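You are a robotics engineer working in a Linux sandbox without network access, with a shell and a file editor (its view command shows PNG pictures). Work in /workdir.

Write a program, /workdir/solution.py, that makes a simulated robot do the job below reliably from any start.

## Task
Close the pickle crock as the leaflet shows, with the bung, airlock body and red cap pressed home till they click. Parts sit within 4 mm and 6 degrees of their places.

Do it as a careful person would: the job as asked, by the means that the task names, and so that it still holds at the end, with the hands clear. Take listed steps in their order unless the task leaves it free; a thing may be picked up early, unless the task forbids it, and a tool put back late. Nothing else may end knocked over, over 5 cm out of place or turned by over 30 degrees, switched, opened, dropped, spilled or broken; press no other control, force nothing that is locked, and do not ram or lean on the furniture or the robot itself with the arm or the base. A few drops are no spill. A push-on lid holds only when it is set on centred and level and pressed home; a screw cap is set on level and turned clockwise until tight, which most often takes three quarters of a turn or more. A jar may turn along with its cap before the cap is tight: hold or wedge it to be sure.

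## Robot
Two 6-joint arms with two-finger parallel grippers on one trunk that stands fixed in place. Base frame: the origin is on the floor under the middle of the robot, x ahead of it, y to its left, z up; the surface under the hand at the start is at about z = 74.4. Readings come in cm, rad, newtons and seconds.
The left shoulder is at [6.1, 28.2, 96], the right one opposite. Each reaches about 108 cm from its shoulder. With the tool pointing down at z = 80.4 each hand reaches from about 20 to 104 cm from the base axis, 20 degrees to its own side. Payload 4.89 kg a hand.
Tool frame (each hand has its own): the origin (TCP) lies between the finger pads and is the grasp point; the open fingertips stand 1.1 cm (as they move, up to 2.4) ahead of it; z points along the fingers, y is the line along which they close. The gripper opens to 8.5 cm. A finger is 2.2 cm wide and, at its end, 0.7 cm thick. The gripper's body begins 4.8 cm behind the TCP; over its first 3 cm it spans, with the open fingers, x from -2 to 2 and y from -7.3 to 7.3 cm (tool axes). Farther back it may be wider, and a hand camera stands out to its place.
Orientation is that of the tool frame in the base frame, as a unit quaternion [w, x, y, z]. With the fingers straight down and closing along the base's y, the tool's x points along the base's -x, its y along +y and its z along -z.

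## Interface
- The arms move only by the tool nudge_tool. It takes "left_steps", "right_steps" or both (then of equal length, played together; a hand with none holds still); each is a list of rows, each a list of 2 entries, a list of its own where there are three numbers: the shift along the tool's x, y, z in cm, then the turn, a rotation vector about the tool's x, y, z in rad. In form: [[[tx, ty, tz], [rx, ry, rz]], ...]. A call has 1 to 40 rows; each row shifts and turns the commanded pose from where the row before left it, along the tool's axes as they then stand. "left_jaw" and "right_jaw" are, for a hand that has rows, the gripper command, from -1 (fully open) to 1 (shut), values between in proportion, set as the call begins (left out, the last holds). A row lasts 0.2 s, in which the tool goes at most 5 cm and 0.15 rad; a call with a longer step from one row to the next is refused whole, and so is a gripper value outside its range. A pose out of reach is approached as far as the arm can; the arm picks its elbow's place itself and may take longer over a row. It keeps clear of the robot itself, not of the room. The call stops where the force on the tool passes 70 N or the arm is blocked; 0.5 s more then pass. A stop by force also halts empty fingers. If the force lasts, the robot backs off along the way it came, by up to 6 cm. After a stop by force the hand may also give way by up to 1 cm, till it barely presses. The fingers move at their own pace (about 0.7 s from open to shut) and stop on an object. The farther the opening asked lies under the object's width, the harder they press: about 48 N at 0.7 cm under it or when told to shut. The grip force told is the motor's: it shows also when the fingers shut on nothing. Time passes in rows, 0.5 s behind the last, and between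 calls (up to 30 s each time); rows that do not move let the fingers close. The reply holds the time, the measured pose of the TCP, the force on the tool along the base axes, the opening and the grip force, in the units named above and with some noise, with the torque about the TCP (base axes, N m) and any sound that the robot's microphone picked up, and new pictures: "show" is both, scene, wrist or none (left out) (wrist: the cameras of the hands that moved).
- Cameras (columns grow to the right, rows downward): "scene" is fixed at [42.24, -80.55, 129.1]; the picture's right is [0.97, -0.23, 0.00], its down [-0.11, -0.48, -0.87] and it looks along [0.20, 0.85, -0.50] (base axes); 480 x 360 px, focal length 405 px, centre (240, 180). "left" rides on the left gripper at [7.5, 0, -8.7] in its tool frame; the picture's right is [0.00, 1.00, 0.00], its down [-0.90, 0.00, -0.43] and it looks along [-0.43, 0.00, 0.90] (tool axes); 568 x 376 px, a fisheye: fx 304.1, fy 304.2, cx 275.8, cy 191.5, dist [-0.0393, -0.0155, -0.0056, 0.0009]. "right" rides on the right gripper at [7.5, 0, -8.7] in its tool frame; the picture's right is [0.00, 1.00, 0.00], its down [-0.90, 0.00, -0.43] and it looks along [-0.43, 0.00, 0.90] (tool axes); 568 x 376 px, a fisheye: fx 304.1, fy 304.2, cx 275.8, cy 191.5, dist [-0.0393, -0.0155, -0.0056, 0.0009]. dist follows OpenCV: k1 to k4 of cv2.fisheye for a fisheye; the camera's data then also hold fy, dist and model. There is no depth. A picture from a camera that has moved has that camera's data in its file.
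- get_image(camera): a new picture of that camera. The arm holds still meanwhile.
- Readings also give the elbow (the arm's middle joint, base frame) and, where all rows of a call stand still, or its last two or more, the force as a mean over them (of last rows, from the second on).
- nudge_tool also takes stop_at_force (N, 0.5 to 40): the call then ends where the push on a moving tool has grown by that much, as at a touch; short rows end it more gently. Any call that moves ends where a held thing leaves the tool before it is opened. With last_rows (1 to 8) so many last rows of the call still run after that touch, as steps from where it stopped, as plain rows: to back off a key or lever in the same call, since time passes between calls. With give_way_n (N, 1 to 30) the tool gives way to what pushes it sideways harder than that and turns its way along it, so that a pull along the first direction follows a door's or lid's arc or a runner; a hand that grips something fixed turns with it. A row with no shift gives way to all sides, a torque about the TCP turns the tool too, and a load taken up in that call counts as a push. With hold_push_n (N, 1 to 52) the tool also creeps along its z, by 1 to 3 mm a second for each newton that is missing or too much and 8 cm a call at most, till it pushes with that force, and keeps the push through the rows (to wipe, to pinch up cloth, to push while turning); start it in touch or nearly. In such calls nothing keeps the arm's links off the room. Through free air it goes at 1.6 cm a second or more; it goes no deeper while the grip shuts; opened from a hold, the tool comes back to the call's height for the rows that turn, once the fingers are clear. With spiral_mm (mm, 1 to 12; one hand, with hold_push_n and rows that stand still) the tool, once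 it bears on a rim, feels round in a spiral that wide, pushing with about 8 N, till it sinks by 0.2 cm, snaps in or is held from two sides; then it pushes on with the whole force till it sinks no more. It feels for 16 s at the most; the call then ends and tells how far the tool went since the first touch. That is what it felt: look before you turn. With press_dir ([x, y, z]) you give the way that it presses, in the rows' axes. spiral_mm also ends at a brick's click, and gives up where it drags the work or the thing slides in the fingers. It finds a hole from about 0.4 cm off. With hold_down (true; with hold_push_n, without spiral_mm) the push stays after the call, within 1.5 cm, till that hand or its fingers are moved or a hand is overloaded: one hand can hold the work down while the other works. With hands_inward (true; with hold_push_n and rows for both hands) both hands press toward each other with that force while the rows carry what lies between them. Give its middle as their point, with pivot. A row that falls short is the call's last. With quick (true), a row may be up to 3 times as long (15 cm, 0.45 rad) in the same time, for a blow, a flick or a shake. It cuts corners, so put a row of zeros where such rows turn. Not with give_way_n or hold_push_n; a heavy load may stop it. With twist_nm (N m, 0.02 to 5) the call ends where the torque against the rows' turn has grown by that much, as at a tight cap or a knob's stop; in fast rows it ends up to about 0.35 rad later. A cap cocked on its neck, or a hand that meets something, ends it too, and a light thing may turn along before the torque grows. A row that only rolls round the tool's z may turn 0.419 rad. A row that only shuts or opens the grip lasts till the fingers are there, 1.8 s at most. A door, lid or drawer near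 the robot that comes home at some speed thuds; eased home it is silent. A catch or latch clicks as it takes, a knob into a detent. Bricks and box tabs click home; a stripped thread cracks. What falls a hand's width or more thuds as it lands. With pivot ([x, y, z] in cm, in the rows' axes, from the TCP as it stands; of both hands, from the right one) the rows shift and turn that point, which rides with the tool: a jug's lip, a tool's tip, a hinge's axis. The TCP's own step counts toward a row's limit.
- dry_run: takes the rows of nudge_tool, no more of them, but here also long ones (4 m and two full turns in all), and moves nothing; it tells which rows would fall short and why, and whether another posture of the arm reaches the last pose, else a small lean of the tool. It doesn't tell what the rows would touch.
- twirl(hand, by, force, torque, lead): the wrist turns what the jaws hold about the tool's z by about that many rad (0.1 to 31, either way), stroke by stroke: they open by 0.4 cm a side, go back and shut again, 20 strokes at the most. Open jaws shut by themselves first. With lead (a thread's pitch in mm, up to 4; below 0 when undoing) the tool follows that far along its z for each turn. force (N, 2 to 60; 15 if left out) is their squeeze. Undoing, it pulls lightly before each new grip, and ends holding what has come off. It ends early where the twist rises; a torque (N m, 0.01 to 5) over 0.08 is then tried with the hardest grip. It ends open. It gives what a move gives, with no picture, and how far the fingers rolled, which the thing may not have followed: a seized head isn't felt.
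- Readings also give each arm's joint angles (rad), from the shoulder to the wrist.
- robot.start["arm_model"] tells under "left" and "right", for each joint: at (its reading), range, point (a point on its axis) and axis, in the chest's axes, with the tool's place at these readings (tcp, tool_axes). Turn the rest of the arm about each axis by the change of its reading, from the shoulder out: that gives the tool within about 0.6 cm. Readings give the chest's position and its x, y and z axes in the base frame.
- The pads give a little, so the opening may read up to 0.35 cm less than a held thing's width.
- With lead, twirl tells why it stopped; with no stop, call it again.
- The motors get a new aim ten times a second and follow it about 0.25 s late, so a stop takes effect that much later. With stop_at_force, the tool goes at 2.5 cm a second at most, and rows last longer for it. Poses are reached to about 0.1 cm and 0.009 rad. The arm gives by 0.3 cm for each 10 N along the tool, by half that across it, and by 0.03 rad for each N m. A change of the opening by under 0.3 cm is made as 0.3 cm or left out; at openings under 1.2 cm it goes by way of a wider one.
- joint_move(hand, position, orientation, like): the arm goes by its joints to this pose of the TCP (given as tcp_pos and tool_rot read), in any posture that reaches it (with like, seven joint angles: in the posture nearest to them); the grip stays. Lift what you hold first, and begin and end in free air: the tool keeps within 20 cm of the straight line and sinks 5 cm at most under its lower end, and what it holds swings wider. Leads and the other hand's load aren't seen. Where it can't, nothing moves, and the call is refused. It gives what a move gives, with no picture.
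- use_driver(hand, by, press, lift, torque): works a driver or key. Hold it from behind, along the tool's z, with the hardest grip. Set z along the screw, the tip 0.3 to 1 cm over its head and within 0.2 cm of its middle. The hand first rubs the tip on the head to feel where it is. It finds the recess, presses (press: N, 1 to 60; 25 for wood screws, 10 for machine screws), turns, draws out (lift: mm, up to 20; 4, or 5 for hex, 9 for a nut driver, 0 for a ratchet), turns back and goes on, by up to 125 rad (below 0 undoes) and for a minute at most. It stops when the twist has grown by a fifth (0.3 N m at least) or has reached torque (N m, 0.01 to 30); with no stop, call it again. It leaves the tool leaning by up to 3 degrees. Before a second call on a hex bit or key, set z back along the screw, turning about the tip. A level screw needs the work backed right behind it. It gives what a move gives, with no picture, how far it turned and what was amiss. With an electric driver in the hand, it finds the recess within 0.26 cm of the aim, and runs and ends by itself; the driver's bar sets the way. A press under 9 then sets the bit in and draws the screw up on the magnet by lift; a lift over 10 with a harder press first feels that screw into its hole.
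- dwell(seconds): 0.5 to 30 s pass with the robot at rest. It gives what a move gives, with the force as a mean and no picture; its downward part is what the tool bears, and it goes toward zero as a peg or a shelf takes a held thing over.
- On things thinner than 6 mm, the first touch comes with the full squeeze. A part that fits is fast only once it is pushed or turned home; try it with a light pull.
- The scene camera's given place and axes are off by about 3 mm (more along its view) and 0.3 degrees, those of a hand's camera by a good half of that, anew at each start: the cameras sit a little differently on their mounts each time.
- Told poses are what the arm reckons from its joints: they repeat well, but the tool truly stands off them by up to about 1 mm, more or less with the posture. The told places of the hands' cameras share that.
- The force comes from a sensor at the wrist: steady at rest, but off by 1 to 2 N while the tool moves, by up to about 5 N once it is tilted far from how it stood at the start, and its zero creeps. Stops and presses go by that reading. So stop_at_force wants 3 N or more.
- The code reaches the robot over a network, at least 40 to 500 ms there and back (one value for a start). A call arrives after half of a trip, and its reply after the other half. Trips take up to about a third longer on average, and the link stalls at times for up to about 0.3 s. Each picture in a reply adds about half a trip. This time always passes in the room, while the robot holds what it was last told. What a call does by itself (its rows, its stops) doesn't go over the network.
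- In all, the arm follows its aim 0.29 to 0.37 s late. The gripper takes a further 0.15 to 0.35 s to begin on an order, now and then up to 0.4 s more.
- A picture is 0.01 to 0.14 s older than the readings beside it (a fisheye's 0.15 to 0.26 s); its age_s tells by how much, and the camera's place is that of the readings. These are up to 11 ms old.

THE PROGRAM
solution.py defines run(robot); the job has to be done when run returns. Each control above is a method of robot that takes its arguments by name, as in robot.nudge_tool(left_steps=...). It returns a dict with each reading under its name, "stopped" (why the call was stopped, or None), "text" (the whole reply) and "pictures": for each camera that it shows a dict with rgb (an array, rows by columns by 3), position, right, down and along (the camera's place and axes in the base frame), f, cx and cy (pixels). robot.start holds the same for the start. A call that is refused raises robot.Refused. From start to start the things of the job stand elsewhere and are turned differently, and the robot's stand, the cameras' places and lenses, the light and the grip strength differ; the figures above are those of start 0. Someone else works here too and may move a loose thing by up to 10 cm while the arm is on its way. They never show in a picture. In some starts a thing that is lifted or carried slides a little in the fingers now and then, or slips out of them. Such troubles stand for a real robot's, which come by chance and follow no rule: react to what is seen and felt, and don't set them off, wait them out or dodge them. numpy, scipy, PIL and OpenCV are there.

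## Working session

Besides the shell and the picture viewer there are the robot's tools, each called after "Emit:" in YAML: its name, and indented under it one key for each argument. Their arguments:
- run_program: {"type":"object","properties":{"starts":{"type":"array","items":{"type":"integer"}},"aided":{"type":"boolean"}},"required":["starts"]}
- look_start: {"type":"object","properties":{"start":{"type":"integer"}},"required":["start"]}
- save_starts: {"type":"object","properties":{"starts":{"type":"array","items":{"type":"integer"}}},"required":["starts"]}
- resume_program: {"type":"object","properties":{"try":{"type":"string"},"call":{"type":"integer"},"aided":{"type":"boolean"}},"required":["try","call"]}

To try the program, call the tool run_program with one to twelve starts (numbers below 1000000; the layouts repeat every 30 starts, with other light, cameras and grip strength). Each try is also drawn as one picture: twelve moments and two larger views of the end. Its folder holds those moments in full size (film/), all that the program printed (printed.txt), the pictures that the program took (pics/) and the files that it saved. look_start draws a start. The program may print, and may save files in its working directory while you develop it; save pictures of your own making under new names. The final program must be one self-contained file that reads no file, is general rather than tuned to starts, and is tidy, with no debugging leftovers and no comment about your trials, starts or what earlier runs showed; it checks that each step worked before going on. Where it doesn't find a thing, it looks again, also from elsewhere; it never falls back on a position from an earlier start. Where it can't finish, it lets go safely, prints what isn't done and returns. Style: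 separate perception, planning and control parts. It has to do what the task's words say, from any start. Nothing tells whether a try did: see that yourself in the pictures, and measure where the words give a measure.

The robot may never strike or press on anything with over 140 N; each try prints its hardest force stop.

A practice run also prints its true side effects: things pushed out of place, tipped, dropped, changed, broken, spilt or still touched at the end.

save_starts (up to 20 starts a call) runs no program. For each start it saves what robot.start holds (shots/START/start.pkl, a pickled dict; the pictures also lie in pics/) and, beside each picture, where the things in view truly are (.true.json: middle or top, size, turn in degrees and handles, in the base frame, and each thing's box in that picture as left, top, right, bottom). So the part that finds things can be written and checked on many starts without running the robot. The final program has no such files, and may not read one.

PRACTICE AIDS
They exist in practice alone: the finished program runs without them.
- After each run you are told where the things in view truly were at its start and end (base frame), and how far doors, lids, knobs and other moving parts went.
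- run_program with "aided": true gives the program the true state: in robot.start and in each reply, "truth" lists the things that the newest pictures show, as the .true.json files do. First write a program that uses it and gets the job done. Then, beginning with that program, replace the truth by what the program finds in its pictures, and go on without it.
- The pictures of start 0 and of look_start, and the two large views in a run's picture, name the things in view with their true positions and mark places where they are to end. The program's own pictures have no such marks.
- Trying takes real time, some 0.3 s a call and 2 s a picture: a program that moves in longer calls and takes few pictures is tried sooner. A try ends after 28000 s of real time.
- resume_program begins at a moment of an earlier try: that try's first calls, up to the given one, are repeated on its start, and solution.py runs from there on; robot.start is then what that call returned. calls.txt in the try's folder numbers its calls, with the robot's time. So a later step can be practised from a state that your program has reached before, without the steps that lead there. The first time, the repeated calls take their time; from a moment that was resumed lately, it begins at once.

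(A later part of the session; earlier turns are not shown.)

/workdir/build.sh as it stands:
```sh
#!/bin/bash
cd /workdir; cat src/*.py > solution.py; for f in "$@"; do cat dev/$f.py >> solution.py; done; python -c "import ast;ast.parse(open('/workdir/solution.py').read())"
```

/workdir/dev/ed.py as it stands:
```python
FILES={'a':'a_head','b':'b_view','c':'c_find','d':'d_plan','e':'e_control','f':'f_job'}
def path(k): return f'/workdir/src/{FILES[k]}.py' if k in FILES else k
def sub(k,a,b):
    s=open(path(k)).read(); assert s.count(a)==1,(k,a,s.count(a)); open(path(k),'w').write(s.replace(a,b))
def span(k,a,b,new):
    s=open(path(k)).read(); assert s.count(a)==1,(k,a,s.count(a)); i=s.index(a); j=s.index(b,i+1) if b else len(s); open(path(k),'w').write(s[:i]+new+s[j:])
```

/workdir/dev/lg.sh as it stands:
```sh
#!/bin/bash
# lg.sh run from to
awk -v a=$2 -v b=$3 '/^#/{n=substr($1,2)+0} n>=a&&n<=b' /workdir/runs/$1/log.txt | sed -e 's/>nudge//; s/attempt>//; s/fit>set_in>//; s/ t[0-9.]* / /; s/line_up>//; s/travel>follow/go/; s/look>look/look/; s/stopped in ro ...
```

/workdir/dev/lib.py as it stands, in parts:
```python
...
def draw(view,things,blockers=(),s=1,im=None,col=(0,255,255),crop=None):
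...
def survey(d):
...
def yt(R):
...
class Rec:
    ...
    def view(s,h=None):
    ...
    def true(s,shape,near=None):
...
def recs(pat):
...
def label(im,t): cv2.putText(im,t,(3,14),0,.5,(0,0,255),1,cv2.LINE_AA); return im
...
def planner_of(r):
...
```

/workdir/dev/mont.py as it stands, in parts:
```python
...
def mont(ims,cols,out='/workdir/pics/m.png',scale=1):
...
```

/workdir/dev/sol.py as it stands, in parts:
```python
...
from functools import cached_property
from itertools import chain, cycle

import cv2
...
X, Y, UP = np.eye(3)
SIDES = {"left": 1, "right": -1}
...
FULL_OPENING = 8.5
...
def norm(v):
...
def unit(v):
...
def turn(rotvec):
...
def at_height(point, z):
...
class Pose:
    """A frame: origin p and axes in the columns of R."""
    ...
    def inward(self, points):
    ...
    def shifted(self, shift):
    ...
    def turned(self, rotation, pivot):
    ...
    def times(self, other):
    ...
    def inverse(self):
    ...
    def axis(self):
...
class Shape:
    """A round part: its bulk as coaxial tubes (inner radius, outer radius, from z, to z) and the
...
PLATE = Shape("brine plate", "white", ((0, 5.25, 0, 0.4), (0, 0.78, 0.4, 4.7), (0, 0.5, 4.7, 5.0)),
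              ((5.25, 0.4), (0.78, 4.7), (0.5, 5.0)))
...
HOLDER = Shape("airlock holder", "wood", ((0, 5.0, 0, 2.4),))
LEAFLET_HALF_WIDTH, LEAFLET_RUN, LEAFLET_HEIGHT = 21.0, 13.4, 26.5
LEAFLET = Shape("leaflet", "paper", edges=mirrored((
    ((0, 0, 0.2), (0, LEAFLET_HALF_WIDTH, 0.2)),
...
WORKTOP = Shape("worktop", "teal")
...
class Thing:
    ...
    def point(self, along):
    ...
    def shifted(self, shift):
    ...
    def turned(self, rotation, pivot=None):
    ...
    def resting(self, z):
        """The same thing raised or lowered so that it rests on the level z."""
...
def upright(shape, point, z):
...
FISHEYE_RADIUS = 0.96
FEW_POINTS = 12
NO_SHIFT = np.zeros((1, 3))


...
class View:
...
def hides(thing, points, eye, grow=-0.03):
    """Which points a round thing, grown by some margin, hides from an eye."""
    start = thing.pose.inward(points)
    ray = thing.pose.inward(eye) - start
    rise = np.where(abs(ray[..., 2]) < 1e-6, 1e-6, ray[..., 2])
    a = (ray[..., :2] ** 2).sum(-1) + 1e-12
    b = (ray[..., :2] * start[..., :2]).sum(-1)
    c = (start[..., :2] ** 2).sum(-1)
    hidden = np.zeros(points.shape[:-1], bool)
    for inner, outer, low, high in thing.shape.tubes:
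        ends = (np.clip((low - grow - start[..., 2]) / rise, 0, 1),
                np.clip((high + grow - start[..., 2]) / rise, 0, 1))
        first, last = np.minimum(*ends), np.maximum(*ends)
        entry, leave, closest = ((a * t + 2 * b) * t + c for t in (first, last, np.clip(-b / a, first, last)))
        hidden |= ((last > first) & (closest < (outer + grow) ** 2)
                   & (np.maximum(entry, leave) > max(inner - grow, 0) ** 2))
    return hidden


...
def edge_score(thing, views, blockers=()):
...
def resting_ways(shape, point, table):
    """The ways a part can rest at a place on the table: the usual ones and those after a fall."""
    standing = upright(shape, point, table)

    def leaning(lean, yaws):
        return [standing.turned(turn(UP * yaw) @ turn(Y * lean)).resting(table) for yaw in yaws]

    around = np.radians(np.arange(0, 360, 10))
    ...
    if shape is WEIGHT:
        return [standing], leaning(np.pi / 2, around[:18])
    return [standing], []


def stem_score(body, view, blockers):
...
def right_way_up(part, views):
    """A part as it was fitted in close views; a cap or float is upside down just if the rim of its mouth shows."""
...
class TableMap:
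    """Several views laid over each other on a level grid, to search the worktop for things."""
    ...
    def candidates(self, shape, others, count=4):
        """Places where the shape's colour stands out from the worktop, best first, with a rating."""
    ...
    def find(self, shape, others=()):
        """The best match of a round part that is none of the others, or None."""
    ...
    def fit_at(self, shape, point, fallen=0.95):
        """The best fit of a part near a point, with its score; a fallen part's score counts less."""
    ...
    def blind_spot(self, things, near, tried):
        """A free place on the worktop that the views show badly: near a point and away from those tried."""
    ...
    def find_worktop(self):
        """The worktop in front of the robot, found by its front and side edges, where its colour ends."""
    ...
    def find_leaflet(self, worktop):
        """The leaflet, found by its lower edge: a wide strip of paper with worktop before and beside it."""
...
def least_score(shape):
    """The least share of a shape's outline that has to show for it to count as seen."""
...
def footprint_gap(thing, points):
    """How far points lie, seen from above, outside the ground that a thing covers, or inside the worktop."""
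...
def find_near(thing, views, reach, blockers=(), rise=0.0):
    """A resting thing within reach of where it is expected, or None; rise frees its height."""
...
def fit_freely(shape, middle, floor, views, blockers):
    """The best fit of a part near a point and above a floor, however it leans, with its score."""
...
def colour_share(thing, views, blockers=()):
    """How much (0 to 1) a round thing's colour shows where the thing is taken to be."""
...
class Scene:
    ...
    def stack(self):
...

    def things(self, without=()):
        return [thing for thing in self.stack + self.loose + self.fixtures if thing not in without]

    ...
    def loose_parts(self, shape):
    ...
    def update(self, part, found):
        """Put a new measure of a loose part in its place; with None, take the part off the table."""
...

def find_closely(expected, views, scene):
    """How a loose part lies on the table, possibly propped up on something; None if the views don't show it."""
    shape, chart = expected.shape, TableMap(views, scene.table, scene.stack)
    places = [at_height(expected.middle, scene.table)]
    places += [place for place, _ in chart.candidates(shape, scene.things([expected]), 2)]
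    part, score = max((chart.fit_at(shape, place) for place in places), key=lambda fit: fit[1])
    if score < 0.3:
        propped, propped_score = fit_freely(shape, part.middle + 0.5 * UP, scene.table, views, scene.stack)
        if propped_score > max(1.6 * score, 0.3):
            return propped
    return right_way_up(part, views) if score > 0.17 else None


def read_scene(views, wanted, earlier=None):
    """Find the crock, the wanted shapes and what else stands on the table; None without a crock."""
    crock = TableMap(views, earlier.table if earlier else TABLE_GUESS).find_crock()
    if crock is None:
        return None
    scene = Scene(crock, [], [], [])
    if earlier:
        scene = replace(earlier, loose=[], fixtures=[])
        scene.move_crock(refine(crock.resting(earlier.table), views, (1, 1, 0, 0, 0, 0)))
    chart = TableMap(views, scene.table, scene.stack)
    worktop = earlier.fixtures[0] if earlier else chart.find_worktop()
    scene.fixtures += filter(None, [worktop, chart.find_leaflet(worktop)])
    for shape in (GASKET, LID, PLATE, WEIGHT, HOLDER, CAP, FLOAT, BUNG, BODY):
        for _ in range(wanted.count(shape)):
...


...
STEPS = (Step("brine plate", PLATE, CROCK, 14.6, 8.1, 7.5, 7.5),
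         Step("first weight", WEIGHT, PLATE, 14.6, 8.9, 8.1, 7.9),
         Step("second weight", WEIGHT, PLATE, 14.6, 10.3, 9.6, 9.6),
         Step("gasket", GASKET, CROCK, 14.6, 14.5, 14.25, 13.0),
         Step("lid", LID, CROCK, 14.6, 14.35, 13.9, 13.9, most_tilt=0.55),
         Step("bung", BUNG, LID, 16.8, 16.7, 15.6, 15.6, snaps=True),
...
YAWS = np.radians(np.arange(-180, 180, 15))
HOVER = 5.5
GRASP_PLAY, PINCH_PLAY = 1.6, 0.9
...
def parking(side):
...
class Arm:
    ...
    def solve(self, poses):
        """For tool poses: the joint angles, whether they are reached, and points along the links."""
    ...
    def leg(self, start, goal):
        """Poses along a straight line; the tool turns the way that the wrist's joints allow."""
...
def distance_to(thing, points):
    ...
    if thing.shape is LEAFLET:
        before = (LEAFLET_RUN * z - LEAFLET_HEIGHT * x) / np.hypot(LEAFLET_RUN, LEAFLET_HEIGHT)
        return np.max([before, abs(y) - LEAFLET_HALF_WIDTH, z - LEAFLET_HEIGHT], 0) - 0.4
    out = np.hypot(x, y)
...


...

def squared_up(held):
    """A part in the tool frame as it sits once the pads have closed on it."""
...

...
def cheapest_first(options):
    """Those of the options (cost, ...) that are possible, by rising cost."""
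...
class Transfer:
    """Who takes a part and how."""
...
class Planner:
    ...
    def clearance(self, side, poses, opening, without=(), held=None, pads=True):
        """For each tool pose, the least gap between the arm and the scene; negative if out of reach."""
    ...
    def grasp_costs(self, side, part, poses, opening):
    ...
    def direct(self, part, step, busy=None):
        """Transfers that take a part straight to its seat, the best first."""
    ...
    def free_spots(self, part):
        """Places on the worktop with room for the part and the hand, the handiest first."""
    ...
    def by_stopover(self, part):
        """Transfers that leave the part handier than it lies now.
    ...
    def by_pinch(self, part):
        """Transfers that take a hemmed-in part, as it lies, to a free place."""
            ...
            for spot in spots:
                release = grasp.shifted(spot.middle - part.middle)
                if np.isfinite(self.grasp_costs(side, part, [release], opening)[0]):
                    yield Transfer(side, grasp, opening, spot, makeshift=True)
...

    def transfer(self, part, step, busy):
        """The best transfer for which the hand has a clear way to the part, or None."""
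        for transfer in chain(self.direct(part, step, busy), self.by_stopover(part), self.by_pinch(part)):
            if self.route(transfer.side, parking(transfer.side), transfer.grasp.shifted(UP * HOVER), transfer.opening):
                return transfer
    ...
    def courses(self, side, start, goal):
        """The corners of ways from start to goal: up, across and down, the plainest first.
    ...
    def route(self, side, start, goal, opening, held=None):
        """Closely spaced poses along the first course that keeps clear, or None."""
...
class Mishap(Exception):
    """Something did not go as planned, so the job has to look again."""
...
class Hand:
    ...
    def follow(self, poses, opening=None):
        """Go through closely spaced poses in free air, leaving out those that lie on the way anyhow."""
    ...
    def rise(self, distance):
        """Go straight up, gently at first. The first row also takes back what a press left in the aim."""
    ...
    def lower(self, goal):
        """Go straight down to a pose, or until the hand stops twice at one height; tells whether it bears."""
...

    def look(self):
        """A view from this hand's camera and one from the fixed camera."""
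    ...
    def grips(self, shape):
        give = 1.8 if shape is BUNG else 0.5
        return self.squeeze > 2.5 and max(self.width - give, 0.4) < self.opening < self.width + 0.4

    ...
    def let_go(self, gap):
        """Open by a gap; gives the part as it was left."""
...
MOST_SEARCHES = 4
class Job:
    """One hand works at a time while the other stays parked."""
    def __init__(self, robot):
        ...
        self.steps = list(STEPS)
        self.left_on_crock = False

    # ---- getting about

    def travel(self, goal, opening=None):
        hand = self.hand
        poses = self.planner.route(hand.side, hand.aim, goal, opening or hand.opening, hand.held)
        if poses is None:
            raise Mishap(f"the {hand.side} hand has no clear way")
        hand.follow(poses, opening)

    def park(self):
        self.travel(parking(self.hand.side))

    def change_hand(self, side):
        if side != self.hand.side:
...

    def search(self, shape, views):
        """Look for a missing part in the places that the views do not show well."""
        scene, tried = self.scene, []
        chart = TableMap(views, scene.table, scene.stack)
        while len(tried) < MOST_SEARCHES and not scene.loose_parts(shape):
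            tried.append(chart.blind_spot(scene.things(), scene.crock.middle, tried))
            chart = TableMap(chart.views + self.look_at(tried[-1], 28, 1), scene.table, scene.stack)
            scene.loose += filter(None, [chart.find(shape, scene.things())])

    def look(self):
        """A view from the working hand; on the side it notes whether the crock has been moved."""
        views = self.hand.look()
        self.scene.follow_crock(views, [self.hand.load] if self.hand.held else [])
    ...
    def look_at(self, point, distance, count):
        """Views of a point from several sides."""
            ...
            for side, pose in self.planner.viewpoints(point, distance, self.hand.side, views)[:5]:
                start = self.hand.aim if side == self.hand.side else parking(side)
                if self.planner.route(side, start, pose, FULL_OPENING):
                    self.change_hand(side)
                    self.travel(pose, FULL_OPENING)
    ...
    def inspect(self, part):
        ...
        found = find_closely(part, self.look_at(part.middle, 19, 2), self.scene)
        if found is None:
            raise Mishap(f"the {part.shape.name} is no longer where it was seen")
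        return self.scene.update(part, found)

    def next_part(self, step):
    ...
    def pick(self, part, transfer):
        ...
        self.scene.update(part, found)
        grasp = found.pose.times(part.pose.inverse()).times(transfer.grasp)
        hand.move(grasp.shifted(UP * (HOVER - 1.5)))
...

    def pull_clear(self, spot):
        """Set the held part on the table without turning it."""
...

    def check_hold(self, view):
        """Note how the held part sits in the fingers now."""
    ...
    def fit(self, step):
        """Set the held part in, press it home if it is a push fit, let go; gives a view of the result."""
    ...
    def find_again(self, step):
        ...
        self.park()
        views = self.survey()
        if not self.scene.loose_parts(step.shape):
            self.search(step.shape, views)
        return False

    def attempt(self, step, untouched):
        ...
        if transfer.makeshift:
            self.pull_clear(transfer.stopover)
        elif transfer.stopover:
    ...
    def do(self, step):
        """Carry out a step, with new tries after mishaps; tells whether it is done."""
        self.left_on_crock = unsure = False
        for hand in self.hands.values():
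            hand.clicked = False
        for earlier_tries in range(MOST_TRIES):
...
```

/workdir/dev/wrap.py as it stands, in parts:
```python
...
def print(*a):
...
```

View /workdir/pics/m.png

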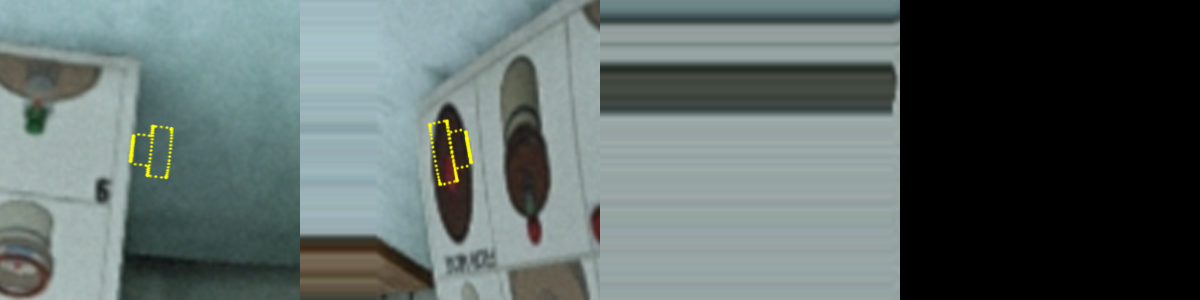

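```bash
cd /workdir/dev; cat > /tmp/p.py <<'E'
from ed import *
sub('b','''    """Which points a round thing, grown by some margin, hides from an eye."""
    start = thing.pose.inward(points)
    ray = thing.pose.inward(eye) - start
''','''    """Which points the leaflet, or a round thing grown by some margin, hides from an eye."""
    start = thing.pose.inward(points)
    ray = thing.pose.inward(eye) - start
    if thing.shape is LEAFLET:
        share = -(start @ LEAFLET_FRONT) / (ray @ LEAFLET_FRONT + 1e-9)
        _, aside, up = np.moveaxis(start + share[..., None] * ray, -1, 0)
        return (share > 0) & (share < 1) & (abs(aside) < LEAFLET_HALF_WIDTH) & (up < LEAFLET_HEIGHT)
''')
sub('a','''LEAFLET = Shape(''','''LEAFLET_FRONT = np.array([-LEAFLET_HEIGHT, 0, LEAFLET_RUN]) / np.hypot(LEAFLET_HEIGHT, LEAFLET_RUN)
LEAFLET = Shape(''')
sub('d','''        before = (LEAFLET_RUN * z - LEAFLET_HEIGHT * x) / np.hypot(LEAFLET_RUN, LEAFLET_HEIGHT)
''','''        before = thing.pose.inward(points) @ LEAFLET_FRONT
''')
sub('c','''    def things(self, without=()):''','''    def chart(self, views, level=0.0):
        """A map of the worktop, or of a level over it, as far as the views show it past the crock and the leaflet."""
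        return TableMap(views, self.table + level, self.stack + self.fixed(LEAFLET))

    def fixed(self, shape):
        return [thing for thing in self.fixtures if thing.shape is shape]

    def things(self, without=()):''')
span('c','def find_closely','def read_scene','''def find_closely(expected, views, scene):
    """How a loose part lies, possibly propped up on something; None if the views don't show it."""
    on_holder = expected.bottom > scene.table + HOLDER.height - 0.5
    shape, chart = expected.shape, scene.chart(views, HOLDER.height * on_holder)
    places = [at_height(expected.middle, chart.table)]
    places += [place for place, _ in chart.candidates(shape, scene.things([expected]), 2)
               if norm(place - places[0]) < 12]
    part, score = max((chart.fit_at(shape, place) for place in places), key=lambda fit: fit[1])
    if score < 0.3:
        propped, propped_score = fit_freely(shape, part.middle + 0.5 * UP, chart.table, views, scene.stack)
        if propped_score > max(1.6 * score, 0.3):
            return propped
    return right_way_up(part, views) if score > 0.17 else None


def find_on_holder(shape, views, scene):
    """A part that has fallen onto the airlock's wooden holder, or None."""
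    for holder in scene.fixed(HOLDER):
        part = scene.chart(views, HOLDER.height).find(shape, scene.things([holder]))
        if part and footprint_gap(holder, part.middle) < 0 and edge_score(part, views) > 1.5 * least_score(shape):
            return part
    return None


''')
sub('c','''    chart = TableMap(views, scene.table, scene.stack)
    worktop = earlier.fixtures[0] if earlier else chart.find_worktop()
    scene.fixtures += filter(None, [worktop, chart.find_leaflet(worktop)])
''','''    chart = scene.chart(views)
    worktop = earlier.fixed(WORKTOP)[0] if earlier else chart.find_worktop()
    scene.fixtures += filter(None, [worktop, chart.find_leaflet(worktop)])
    chart = scene.chart(views)
''')
span('f','    def search(self','    def look(self','''    def search(self, shape, views):
        """Look for a missing part in the places that the views do not show well, and on the holder."""
        scene, tried = self.scene, []
        chart = scene.chart(views)
        while len(tried) < MOST_SEARCHES and not scene.loose_parts(shape):
            tried.append(chart.blind_spot(scene.things(), scene.crock.middle, tried))
            chart = scene.chart(chart.views + self.look_at(tried[-1], 28, 1))
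            scene.loose += filter(None, [chart.find(shape, scene.things())])
        if not scene.loose_parts(shape):
            scene.loose += filter(None, [find_on_holder(shape, views, scene)])

''')
E
./py; cat > b10.py <<'E'
from lib import *
# first surveys of recorded runs: colour share and error of what read_scene finds; and what it finds if a part is taken away
import collections; CS=collections.defaultdict(list); done=set()
for d in sorted(glob.glob('/workdir/runs/0[12]*/rec.pkl'))[::-1]:
    d=d.split('/')[-2]; s=int(d.split('start')[1])
    if s in done or s%2!=int(sys.argv[1]): continue
    S=[r for r in recs(d) if r.n<=4 and 'survey' in r.who]
    if len(S)<4 or not S[0].rep.get('truth'): continue
    done.add(s); V=[r.view(h) for h in SIDES for r in S]; sc=read_scene(V,[st.shape for st in STEPS]); out=[]
    for p in sc.loose:
        T=[t for t in (r.true(p.shape,p.middle) for r in S) if t]; e=min([norm(t['centre']-p.middle) for t in T] or [99])
        CS[p.shape.name].append(round(float(colour_share(p,V,sc.chart(V).blockers)),2))
        if e>1: out.append(f'{p.shape.name} e{e:.1f}')
    if len(sc.loose)<9: out.append(f'only{len(sc.loose)}')
    ch=sc.chart(V)
    for sh in {st.shape for st in STEPS}:
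        for tag,g in (('phantom',ch.find(sh,sc.things())),('holder',find_on_holder(sh,V,sc))):
            if g: out.append(f'{tag} {sh.name} sc{edge_score(g,V):.2f} col{colour_share(g,V,ch.blockers):.2f};')
    if out: print(s,*out,flush=True)
print(len(done),{k:sorted(v)[:3] for k,v in CS.items()})
E
(timeout 560 python b10.py 0 > /tmp/o1 2>&1 &); sleep 3; timeout 560 python b10.py 1; sleep 10; cat /tmp/o1
```

```text
9 phantom float sc0.43 col0.81; phantom airlock body sc0.13 col0.80;
35 airlock body e2.2 phantom float sc0.39 col0.99; phantom airlock body sc0.15 col0.98;
21 phantom float sc0.45 col0.99; phantom airlock body sc0.12 col0.79;
25 phantom float sc0.36 col0.95; phantom airlock body sc0.12 col0.35;
27 phantom bung sc0.32 col0.90; phantom float sc0.45 col0.88; phantom airlock body sc0.15 col1.00;
23 phantom float sc0.41 col0.94; phantom airlock body sc0.14 col0.77;
19 phantom float sc0.33 col0.98; phantom airlock body sc0.15 col1.00;
7 phantom float sc0.42 col0.98; phantom airlock body sc0.13 col0.99;
3 phantom bung sc0.34 col0.93; phantom float sc0.45 col0.99; phantom airlock body sc0.12 col0.82;
17 phantom float sc0.29 col0.94; phantom airlock body sc0.12 col0.98;
13 phantom float sc0.41 col0.87; phantom airlock body sc0.14 col0.82;
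11 phantom float sc0.40 col0.94; phantom airlock body sc0.15 col0.79;
33 phantom float sc0.43 col0.96; phantom airlock body sc0.13 col0.80;
31 phantom bung sc0.22 col0.96; phantom float sc0.37 col0.94; phantom airlock body sc0.18 col1.00;
5 airlock body e2.1 phantom float sc0.32 col0.96; phantom airlock body sc0.25 col1.00;
29 phantom bung sc0.36 col0.98; phantom float sc0.28 col0.97; phantom airlock body sc0.14 col0.68;
15 phantom float sc0.41 col0.83; phantom airlock body sc0.14 col1.00;
1 phantom float sc0.43 col0.94; phantom airlock body sc0.14 col0.90;
18 {'gasket': [0.8, 0.83, 0.85], 'lid': [0.2, 0.22, 0.23], 'brine plate': [0.28, 0.37, 0.47], 'weight': [0.44, 0.64, 0.7], 'red cap': [0.66, 0.69, 0.75], 'float': [0.81, 0.83, 0.86], 'bung': [0.93, 0.95, 0.95], 'airlock body': [1.0, 1.0, 1.0]}
8 phantom bung sc0.38 col0.98; phantom airlock body sc0.28 col1.00;
34 phantom float sc0.42 col0.96; phantom airlock body sc0.14 col0.84;
12 phantom float sc0.43 col0.96; phantom airlock body sc0.13 col0.80;
26 phantom float sc0.37 col0.96; phantom airlock body sc0.10 col0.39;
24 phantom float sc0.36 col0.86; phantom airlock body sc0.18 col1.00;
4 phantom bung sc0.35 col0.99; phantom float sc0.39 col0.99; phantom airlock body sc0.14 col0.86;
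20 phantom float sc0.45 col0.94; phantom airlock body sc0.14 col0.79;
18 phantom float sc0.42 col0.80; phantom airlock body sc0.14 col0.80;
14 phantom float sc0.38 col0.89; phantom airlock body sc0.12 col1.00;
6 phantom bung sc0.34 col1.00; phantom float sc0.39 col0.97; phantom airlock body sc0.15 col0.98;
2 phantom float sc0.38 col0.98; phantom airlock body sc0.15 col0.80;
0 phantom float sc0.43 col0.95; phantom airlock body sc0.14 col0.91;
30 phantom float sc0.37 col0.86; phantom airlock body sc0.13 col0.91;
22 phantom float sc0.31 col0.94; phantom airlock body sc0.16 col0.99;
28 phantom float sc0.40 col1.00; phantom airlock body sc0.34 col1.00;
16 phantom float sc0.44 col0.91; phantom airlock body sc0.14 col0.97;
10 phantom float sc0.33 col0.95; phantom red cap sc0.26 col0.74; phantom airlock body sc0.11 col0.52;
17 {'gasket': [0.9, 0.93, 0.93], 'lid': [0.35, 0.37, 0.4], 'brine plate': [0.33, 0.38, 0.62], 'weight': [0.56, 0.64, 0.65], 'red cap': [0.75, 0.79, 0.8], 'float': [0.81, 0.86, 0.86], 'bung': [0.97, 0.97, 0.97], 'airlock body': [1.0, 1.0, 1.0]}
```

```bash
cd /workdir/dev; cat > /tmp/p.py <<'E'
from ed import *
sub('b','FEW_POINTS = 12\n','FEW_POINTS = 12\nCLOSE_SCORE = 0.17\n')
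sub('c','if score > 0.17 else None','if score > CLOSE_SCORE else None')
span('f','    def search(self','    def look(self','''    def search(self, shape, views):
        """Look for a missing part in the places that the views do not show well, and on the holder."""
        scene, tried = self.scene, []
        chart = scene.chart(views)
        for _ in range(MOST_SEARCHES):
            tried.append(chart.blind_spot(scene.things(), scene.crock.middle, tried))
            close_by = self.look_at(tried[-1], 28, 1)
            chart = scene.chart(chart.views + close_by)
            part = chart.find(shape, scene.things())
            if part and find_near(part, close_by, 0.6, chart.blockers):
                return part
        return find_on_holder(shape, views, scene)

''')
sub('f','''        if found is None:
            raise Mishap(f"the {part.shape.name} is no longer where it was seen")
        return self.scene.update(part, found)''','''        if found is None:
            self.empty_places.append(part.middle)
            raise Mishap(f"the {part.shape.name} is no longer where it was seen")
        return self.scene.update(part, found)''')
sub('f','''        self.left_on_crock = False

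    # ---- getting''','''        self.left_on_crock = False
        self.empty_places = []

    # ---- getting''')
sub('f','''        views = self.survey()
        if not self.scene.loose_parts(step.shape):
            self.search(step.shape, views)
        return False
''','''        self.find_on_table(step.shape)
        return False
''')
sub('f','''    def look(self):''','''    def find_on_table(self, shape):
        """Survey anew, and search on if a part shows nowhere, or only where a close look has just shown none."""
        views = self.survey()
        for part in self.scene.loose_parts(shape):
            if any(norm(part.middle - place) < 3 for place in self.empty_places):
                self.scene.update(part, None)
        if not self.scene.loose_parts(shape):
            self.empty_places = []
            self.scene.loose += filter(None, [self.search(shape, views)])

    def look(self):''')
sub('f','''        self.left_on_crock = unsure = False
''','''        self.left_on_crock = unsure = False
        self.empty_places = []
''')
# overturned plate
sub('c','''        return [standing], leaning(np.pi / 2, around[:18])
''','''        return [standing], leaning(np.pi / 2, around[:18])
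    if shape is PLATE:
        return [standing], [way.shifted(at_height(point - way.pose.p, 0)) for way in leaning(2.37, around)]
''')
sub('d','''    def transfer(self, part, step, busy):
        """The best transfer for which the hand has a clear way to the part, or None."""
        for transfer in chain(self.direct(part, step, busy), self.by_stopover(part), self.by_pinch(part)):
''','''    def by_rim(self, part):
        """Transfers that take the overturned plate by the raised side of its rim and set it down rolled over."""
        uphill, opening = unit(UP - part.pose.axis[2] * part.pose.axis), 3.0
        spokes = [turn(part.pose.axis * angle) @ uphill for angle in (0, 0.4, -0.4, 0.8, -0.8)]
        for place in self.free_spots(part):
            ways = []
            for side, spoke, across in product(SIDES, spokes, (part.pose.axis, -part.pose.axis)):
                grasp = Pose(part.point(part.shape.waist) + spoke * (part.shape.radius + 0.4),
                             np.stack([np.cross(spoke, across), across, -spoke], 1))
                spots = [part.turned(turn(UP * yaw) @ turn(np.pi * uphill)).shifted(place - part.middle)
                         .resting(self.scene.table) for yaw in YAWS]
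                poses = [grasp] + [carried_along(grasp, part, spot) for spot in spots]
                taking, *leaving = self.grasp_costs(side, part, poses, opening)
                ways.append((taking + min(leaving), Transfer(side, grasp, opening, spots[np.argmin(leaving)], True)))
            yield from (transfer for _, transfer in cheapest_first(ways))

    def transfer(self, part, step, busy):
        """The best transfer for which the hand has a clear way to the part, or None."""
        if part.shape is PLATE and part.lean > 2:
            transfers = self.by_rim(part)
        else:
            transfers = chain(self.direct(part, step, busy), self.by_stopover(part), self.by_pinch(part))
        for transfer in transfers:
''')
sub('a','import chain, cycle\n','import chain, cycle, product\n')
sub('d','''def squared_up(held):''','''def carried_along(tool, part, moved):
    """The tool pose that stands to the moved part as the given one stands to the part."""
    return moved.pose.times(part.pose.inverse()).times(tool)


def squared_up(held):''')
sub('d','release = grasp.shifted(spot.middle - part.middle)\n                if np.isfinite(self.grasp_costs(side, part, [release], opening)[0]):','if np.isfinite(self.grasp_costs(side, part, [carried_along(grasp, part, spot)], opening)[0]):')
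sub('f','found.pose.times(part.pose.inverse()).times(transfer.grasp)','carried_along(transfer.grasp, part, found)')
E
./py; cat > /tmp/p.py <<'E'
from lib import *
A=recs('023_start34'); S=[r for r in A if 19<=r.n<=23 and 'survey' in r.who]
V=[r.view(h) for h in SIDES for r in S]; P=planner_of(S[0]); sc=P.scene=read_scene(V,[s.shape for s in STEPS],P.scene)
print(sc.chart(V).candidates(PLATE,sc.things(sc.loose_parts(PLATE))))
p=sc.loose_parts(PLATE)[0]; print(p.middle,p.pose.axis,edge_score(p,V),S[1].true(PLATE)['centre'])
t0=time.time(); tr=P.transfer(p,STEPS[0],'left'); print(tr.side,tr.grasp.p,tr.grasp.axis,tr.stopover.middle,tr.stopover.lean,carried_along(tr.grasp,p,tr.stopover).axis,time.time()-t0)
E
./py
```

```text
[(array([61.6  , 15.6  , 74.066]), np.float32(0.20364764))]
[61.098 15.151 76.222] [ 0.31  -0.625 -0.717] 0.4647262540841877 [61.0, 15.2, 76.3]
left [62.185 12.96  81.81 ] [-0.319  0.642 -0.697] [56.827 10.213 79.519] 0.7715926535897938 [-0.397 -0.597 -0.697] 0.36649394035339355
```

```bash
cd /workdir/dev; cat > /tmp/p.py <<'E'
from ed import *
sub('d','part.pose.axis), 3.0','part.pose.axis), 6.5')
sub('e','max(self.width - give, 0.4)','max(self.width - give, 0.15)')
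span('f','    def pull_clear(self','    def check_hold','''    def shift_to(self, spot, opening):
        """Set a part in a makeshift hold on the table, just as the spot shows it."""
        pose = spot.pose.times(self.hand.held.pose.inverse())
        self.travel(pose.shifted(UP * HOVER / 2))
        self.put_down(pose.shifted(UP * -0.6), max(GRASP_PLAY, opening - self.hand.width))

    def put_down(self, lowest, gap=GRASP_PLAY):
        """Lower the held part until it rests, let go of it and draw back."""
        self.hand.lower(lowest)
        self.scene.loose.append(self.hand.let_go(gap).resting(self.scene.table))
        self.left_on_crock = False
        self.hand.rise(HOVER)

''')
sub('f','self.pull_clear(transfer.stopover)','self.shift_to(transfer.stopover, transfer.opening)')
E
./py; cat > first.py <<'E'


STEPS=STEPS[:1]
E
cd ..; ./build.sh wrap first
```

```text
(no output)
```

Emit:
resume_program:
  try: "023_start34"
  call: 22
  aided: true

```text
start 34: the program ran to its end; ended at 211 s after 41 calls; force stops 0; side effects: none; picture: runs/025_start34/film.png
truly, at the start (base frame, cm): pickle crock middle [66.9, -12.2, 81.5], turned -99.0 degrees; brine plate middle [58.9, 7.5, 76.7], turned 16.0 degrees; crock weight middle [89.8, 15.1, 75.0], turned 67.0 degrees; crock weight middle [67.0, 19.8, 75.0], turned 14.0 degrees; crock gasket middle [88.4, 1.5, 74.6], turned -101.0 degrees; crock lid middle [82.0, -46.2, 75.6], turned -5.0 degrees; airlock float middle [52.2, -12.5, 75.8], turned -23.0 degrees; rubber bung middle [55.0, -40.0, 75.4], turned 24.0 degrees; airlock body middle [77.4, -25.4, 75.9], turned 179.0 degrees; airlock cap middle [58.0, -25.9, 74.9], turned -18.0 degrees; airlock holder middle [68.0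, -45.0, 75.4], turned -99.0 degrees
truly, at the end (base frame, cm): pickle crock middle [66.9, -12.2, 81.5], turned -99.0 degrees; brine plate middle [61.7, 17.0, 77.7], turned 6.0 degrees; crock weight middle [89.8, 15.1, 75.0], turned 67.0 degrees; crock weight middle [67.0, 19.8, 75.0], turned 14.0 degrees; crock gasket middle [88.4, 1.5, 74.6], turned -101.0 degrees; crock lid middle [82.0, -46.2, 75.6], turned -5.0 degrees; airlock float middle [52.2, -12.5, 75.8], turned -23.0 degrees; rubber bung middle [55.0, -40.0, 75.4], turned 24.0 degrees; airlock body middle [77.4, -25.4, 75.9], turned 179.0 degrees; airlock cap middle [58.0, -25.9, 74.9], turned -18.0 degrees
[#26] the brine plate is no longer where it was seen.
[#41] the brine plate is not to be seen.
[#41] the right hand has no clear way.
[#41] the right hand has no clear way.
[#41] the right hand has no clear way.
[#41] the right hand has no clear way.
GAVE UP
```

```bash
cd /workdir/dev; ./lg.sh 025_start34 8 41 150 | grep -v "survey\|look n2"; python - <<'E'
from lib import *
ims=[]
for r in recs('025_start34'):
    if r.n in (10,22,24,26):
        v=r.view(); t=r.true(PLATE); print(r.n,t['centre'],t['tilt']); ims.append(label(draw(v,[],s=.8),str(r.n)))
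mont(ims,4)
E
```

```text
#8 l inspect>look_at>go n14 [61.08, 13.62, 85.65] F [-0.2, -0.6, 0.8] w 8.47 0.1 
 closely brine plate@[61.08 15.21 76.27] lean136 ERR[ 0.08 0.01 -0.03] tt136 sc0.55
#10 l pick>go n19 [62.24, 13.06, 87.45] F [-2.4, 0.4, 0.3] w 6.5 0.1 
 near brine plate@[60.99 15.08 76.27] lean136 ERR[-0.01 -0.12 -0.03] tt136 moved[-0.08 -0.13 0. ] sc0.44
#12 l pick>move n2 [62.0, 12.88, 85.94] F [-2.6, 0.3, 0.9] w 6.5 0.0 
#13 l pick>lower n12 [62.06, 12.84, 81.91] F [-1.9, 0.0, 0.6] w 6.5 0.1 
#14 l pick>take n4 [62.07, 12.84, 81.92] F [-1.6, 0.1, 0.7] w 0.49 48.5 
#15 l pick>rise n6 [62.06, 12.84, 87.53] F [-2.6, -0.5, 0.3] w 0.49 48.9 
#16 l shift_to>go n18 [63.59, 20.64, 84.74] F [1.6, 0.5, 0.7] w 0.49 48.5 
#17 l shift_to>put_down>lower n10 [63.65, 20.66, 81.77] F [0.9, 0.2, 0.5] w 0.49 48.8 TOUCH10 
#18 l shift_to>put_down>lower n2 [63.67, 20.69, 81.75] F [1.3, 0.6, 1.6] w 0.49 48.7 TOUCH2 
#19 l shift_to>put_down>let_go n2 [63.63, 20.63, 81.74] F [1.2, -0.2, 0.8] w 6.54 0.0 
#20 l shift_to>put_down>rise n6 [63.59, 20.67, 87.18] F [1.7, -0.1, 0.7] w 6.54 0.0 
#21 l inspect>look_at>go n9 [63.51, 15.23, 88.95] F [-0.6, -0.5, -0.2] w 8.51 0.1 
#23 l inspect>look_at>go n14 [61.95, 13.7, 88.92] F [-0.7, 0.0, 0.2] w 8.51 0.0 
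 closely brine plate@[60.43 19.22 76.27] lean136 ERR[-1.27 2.22 -1.43] tt12 sc0.21
#25 l pick>go n20 [59.12, 21.27, 87.36] F [1.9, -0.4, 1.1] w 6.54 0.1 
 near None expected brine plate@[60.43 19.22 76.27] lean136 ERR[-1.27 2.22 -1.43] tt12
!!! Looking again: the brine plate is no longer where it was seen.
#27 l again>park>go n15 [34.94, 38.95, 110.05] F [0.0, -0.3, 0.6] w 6.54 0.1 
 read_scene table 74.12 crock[ 66.8 -12.3]; rktop[33.7 -7.4]; aflet[ 97.1 -12.8]; older[ 68. -45.2]
#33 l again>find_on_table>search>look_at>change_hand>park>go n1 [35.01, 38.94, 110.01] F [-0.4, -0.2, 0.4] w 8.51 0.1 
#34 r again>find_on_table>search>look_at>go n23 [75.11, -20.26, 92.09] F [0.2, 0.3, -0.4] w 8.51 0.0 
#36 r again>find_on_table>search>look_at>go n15 [92.97, 2.43, 94.21] F [0.0, 1.1, 0.3] w 8.51 0.0 
#38 r again>find_on_table>search>look_at>go n13 [95.64, -38.39, 88.77] F [-0.3, 0.9, 1.0] w 8.51 0.2 
#40 r again>find_on_table>search>look_at>go n19 [28.76, -61.64, 91.9] F [0.1, 0.3, -0.4] w 8.51 0.1 
!!! Looking again: the brine plate is not to be seen.
!!! Looking again: the right hand has no clear way.
!!! Looking again: the right hand has no clear way.
!!! Looking again: the right hand has no clear way.
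!!! Looking again: the right hand has no clear way.
cpu 25.716408848
22 [61.7, 17.0, 77.7] 12
24 [61.7, 17.0, 77.7] 12
26 [61.7, 17.0, 77.7] 12
```

```bash
cd /workdir/dev; cat > /tmp/p.py <<'E'
from lib import *
A=recs('025_start34'); r=A[-1]; P=planner_of(r); start=r.view().tool; goal=parking('right'); arm=P.arms['right']
print(start.p,yt(start.R),arm.solve([start,goal])[:2],P.clearance('right',[start,goal],8.5),arm.limits.T)
for c in list(P.courses('right',start,goal))[:1]:
    poses=[p for a,b in zip(c,c[1:]) for p in arm.leg(a,b)]; print([p.p for p in c],P.clearance('right',poses,8.5).round(1)); print(arm.solve(poses)[0][:12:3])
a,b=[x for x in A if x.n in(22,24)]; V=[a.view(),b.view()]; sc=planner_of(b).scene; e=sc.loose[0]; print(e.middle,sc.chart(V).candidates(PLATE,sc.things([e]),2))
for m in (at_height(e.middle,sc.table+3),np.array([61.7,17,77.7])):
    g,s=fit_freely(PLATE,m,sc.table,V,sc.stack); print(g.middle,g.lean,s)
S=[x for x in A if 28<=x.n<=31]; W=[x.view(h) for h in SIDES for x in S]; ch=sc.chart(W); C=ch.candidates(PLATE,sc.things([e])); print(C); g,s=ch.fit_at(PLATE,C[0][0],.75); print(g.middle,g.lean,s)
E
./py
```

```text
[ 28.75 -61.66  91.9 ] y-120 t0 (array([[-1.175, -0.426,  2.49 ,  2.063,  1.57 ,  0.923],
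       [-0.375, -0.578,  2.082,  1.504,  1.571, -0.375]]), array([ True,  True])) [3.396 1.591] [[-2.887 -1.578  0.25  -1.072  0.4   -2.974]
 [ 2.887  1.875  2.782  4.685  2.742  2.974]]
[array([ 28.75, -61.66,  91.9 ]), array([ 28.75, -61.66, 110.  ]), array([ 35., -39., 110.]), array([ 35., -39., 110.])] [ 2.1  1.1  0.2 -0.4 -1.  -1.3 -1.6 -1.7 -1.8 -1.7 -2.2 -2.7 -3.  -3.3 -3.4 -3.6 -3.7 -3.9 -4.  -4.1 -4.2 -4.3 -4.4 -4.5 -4.6 -4.6 -4.7 -4.7 -4.7 -4.7 -4.7 -4.6 -4.6
 -4.5 -4.5 -4.1 -3.5 -2.9 -2.3 -1.6 -1.  -0.3  0.3  1.   1.6  1.6]
[[-1.175 -0.456  2.453  1.996  1.57   0.923]
 [-1.175 -0.518  2.335  1.815  1.57   0.923]
 [-1.175 -0.546  2.207  1.659  1.57   0.923]
 [-1.175 -0.549  2.07   1.519  1.57   0.923]]
[61.93  15.232 79.557] [(array([62.4  , 17.2  , 74.116]), np.float32(0.77969354))]
[61.804 16.957 77.67 ] 0.19213529108438787 0.4085312479269147
[61.694 16.963 77.659] 0.21861059446868605 0.48019646669024496
[(array([62.4  , 17.2  , 74.116]), np.float32(0.6538365)), (array([ 81.6  , -46.   ,  74.116]), np.float32(0.26302764))]
[62.232 17.148 76.616] 0.0 0.19680650782300962
```

```bash
cd /workdir/dev; cat > /tmp/p.py <<'E'
from ed import *
span('c','def find_closely','def read_scene','''def find_closely(expected, views, scene):
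    """How a loose part lies: on the table, on the holder or propped up on something. None if it doesn't show."""
    shape, charts = expected.shape, [scene.chart(views)]
    charts += [scene.chart(views, HOLDER.height) for holder in scene.fixed(HOLDER)
               if footprint_gap(holder, expected.middle) < 1]
    places = [place for place, _ in charts[0].candidates(shape, scene.things([expected]), 2)
              if norm(place - expected.middle) < 12] + [expected.middle]
    part, score = max((chart.fit_at(shape, at_height(place, chart.table)) for chart in charts for place in places),
                      key=lambda fit: fit[1])
    if score < 0.3:
        middles = (part.middle, upright(shape, places[0], scene.table).middle)
        propped, propped_score = max((fit_freely(shape, middle + 0.5 * UP, scene.table, views, scene.stack)
                                      for middle in middles), key=lambda fit: fit[1])
        if propped_score > max(1.6 * score, 0.3):
            return propped
    return right_way_up(part, views) if score > CLOSE_SCORE else None


''')
sub('f','''do not show well, and on the holder."""''','''do not show well; at last, go by its colour alone."""''')
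sub('f','''        return find_on_holder(shape, views, scene)
''','''        places = chart.candidates(shape, scene.things(scene.loose + scene.fixed(HOLDER)), 1)
        return upright(shape, places[0][0], scene.table) if places else None
''')
sub('f','''                start = self.hand.aim if side == self.hand.side else parking(side)
                if self.planner.route(side, start, pose, FULL_OPENING):
''','''                if self.planner.route(side, parking(side), pose, FULL_OPENING):
''')
span('f','    def travel(self','    def park(self','''    def travel(self, goal, opening=None):
        """Go to a pose: directly, or else by way of the parking place."""
        hand = self.hand
        for stops in ([goal], [parking(hand.side), goal]):
            legs = [self.planner.route(hand.side, start, stop, opening or hand.opening, hand.held)
                    for start, stop in zip([hand.aim, *stops], stops)]
            if all(legs):
                return hand.follow(list(chain(*legs)), opening)
        raise Mishap(f"the {hand.side} hand has no clear way")

''')
E
./py; cat > first.py <<'E'


_do=Job.do
Job.do=lambda self,step: step is STEPS[0] and _do(self,step)
E
cat > /tmp/p.py <<'E'
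from lib import *
A=recs('025_start34')
a,b=[x for x in A if x.n in(22,24)]; V=[a.view(),b.view()]; sc=planner_of(b).scene; g=find_closely(sc.loose[0],V,sc); print(g.middle,g.lean)
E
./py; cd ..; ./build.sh wrap first
```

```text
[61.695 16.964 77.658] 0.21845943158203907
```

Emit:
resume_program:
  try: "023_start34"
  call: 22
  aided: true

```text
start 34: the program ran to its end; ended at 201 s after 41 calls; force stops 0; side effects: none; picture: runs/026_start34/film.png
truly, at the start (base frame, cm): pickle crock middle [66.9, -12.2, 81.5], turned -99.0 degrees; brine plate middle [58.9, 7.5, 76.7], turned 16.0 degrees; crock weight middle [89.8, 15.1, 75.0], turned 67.0 degrees; crock weight middle [67.0, 19.8, 75.0], turned 14.0 degrees; crock gasket middle [88.4, 1.5, 74.6], turned -101.0 degrees; crock lid middle [82.0, -46.2, 75.6], turned -5.0 degrees; airlock float middle [52.2, -12.5, 75.8], turned -23.0 degrees; rubber bung middle [55.0, -40.0, 75.4], turned 24.0 degrees; airlock body middle [77.4, -25.4, 75.9], turned 179.0 degrees; airlock cap middle [58.0, -25.9, 74.9], turned -18.0 degrees; airlock holder middle [68.0, -45.0, 75.4], turned -99.0 degrees
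truly, at the end (base frame, cm): pickle crock middle [66.9, -12.2, 81.5], turned -99.0 degrees; brine plate middle [66.8, -12.3, 84.2], turned 40.0 degrees; crock weight middle [89.8, 15.1, 75.0], turned 67.0 degrees; crock weight middle [67.0, 19.8, 75.0], turned 14.0 degrees; crock gasket middle [88.4, 1.5, 74.6], turned -101.0 degrees; crock lid middle [82.0, -46.2, 75.6], turned -5.0 degrees; airlock float middle [52.2, -12.5, 75.8], turned -23.0 degrees; rubber bung middle [55.0, -40.0, 75.4], turned 24.0 degrees; airlock body middle [77.4, -25.4, 75.9], turned 179.0 degrees; airlock cap middle [58.0, -25.9, 74.9], turned -18.0 degrees
[#41] Not done: first weight, second weight, gasket, lid, bung, airlock body, float, red cap.
```

```bash
cd /workdir; ./build.sh wrap
```

```text
(no output)
```

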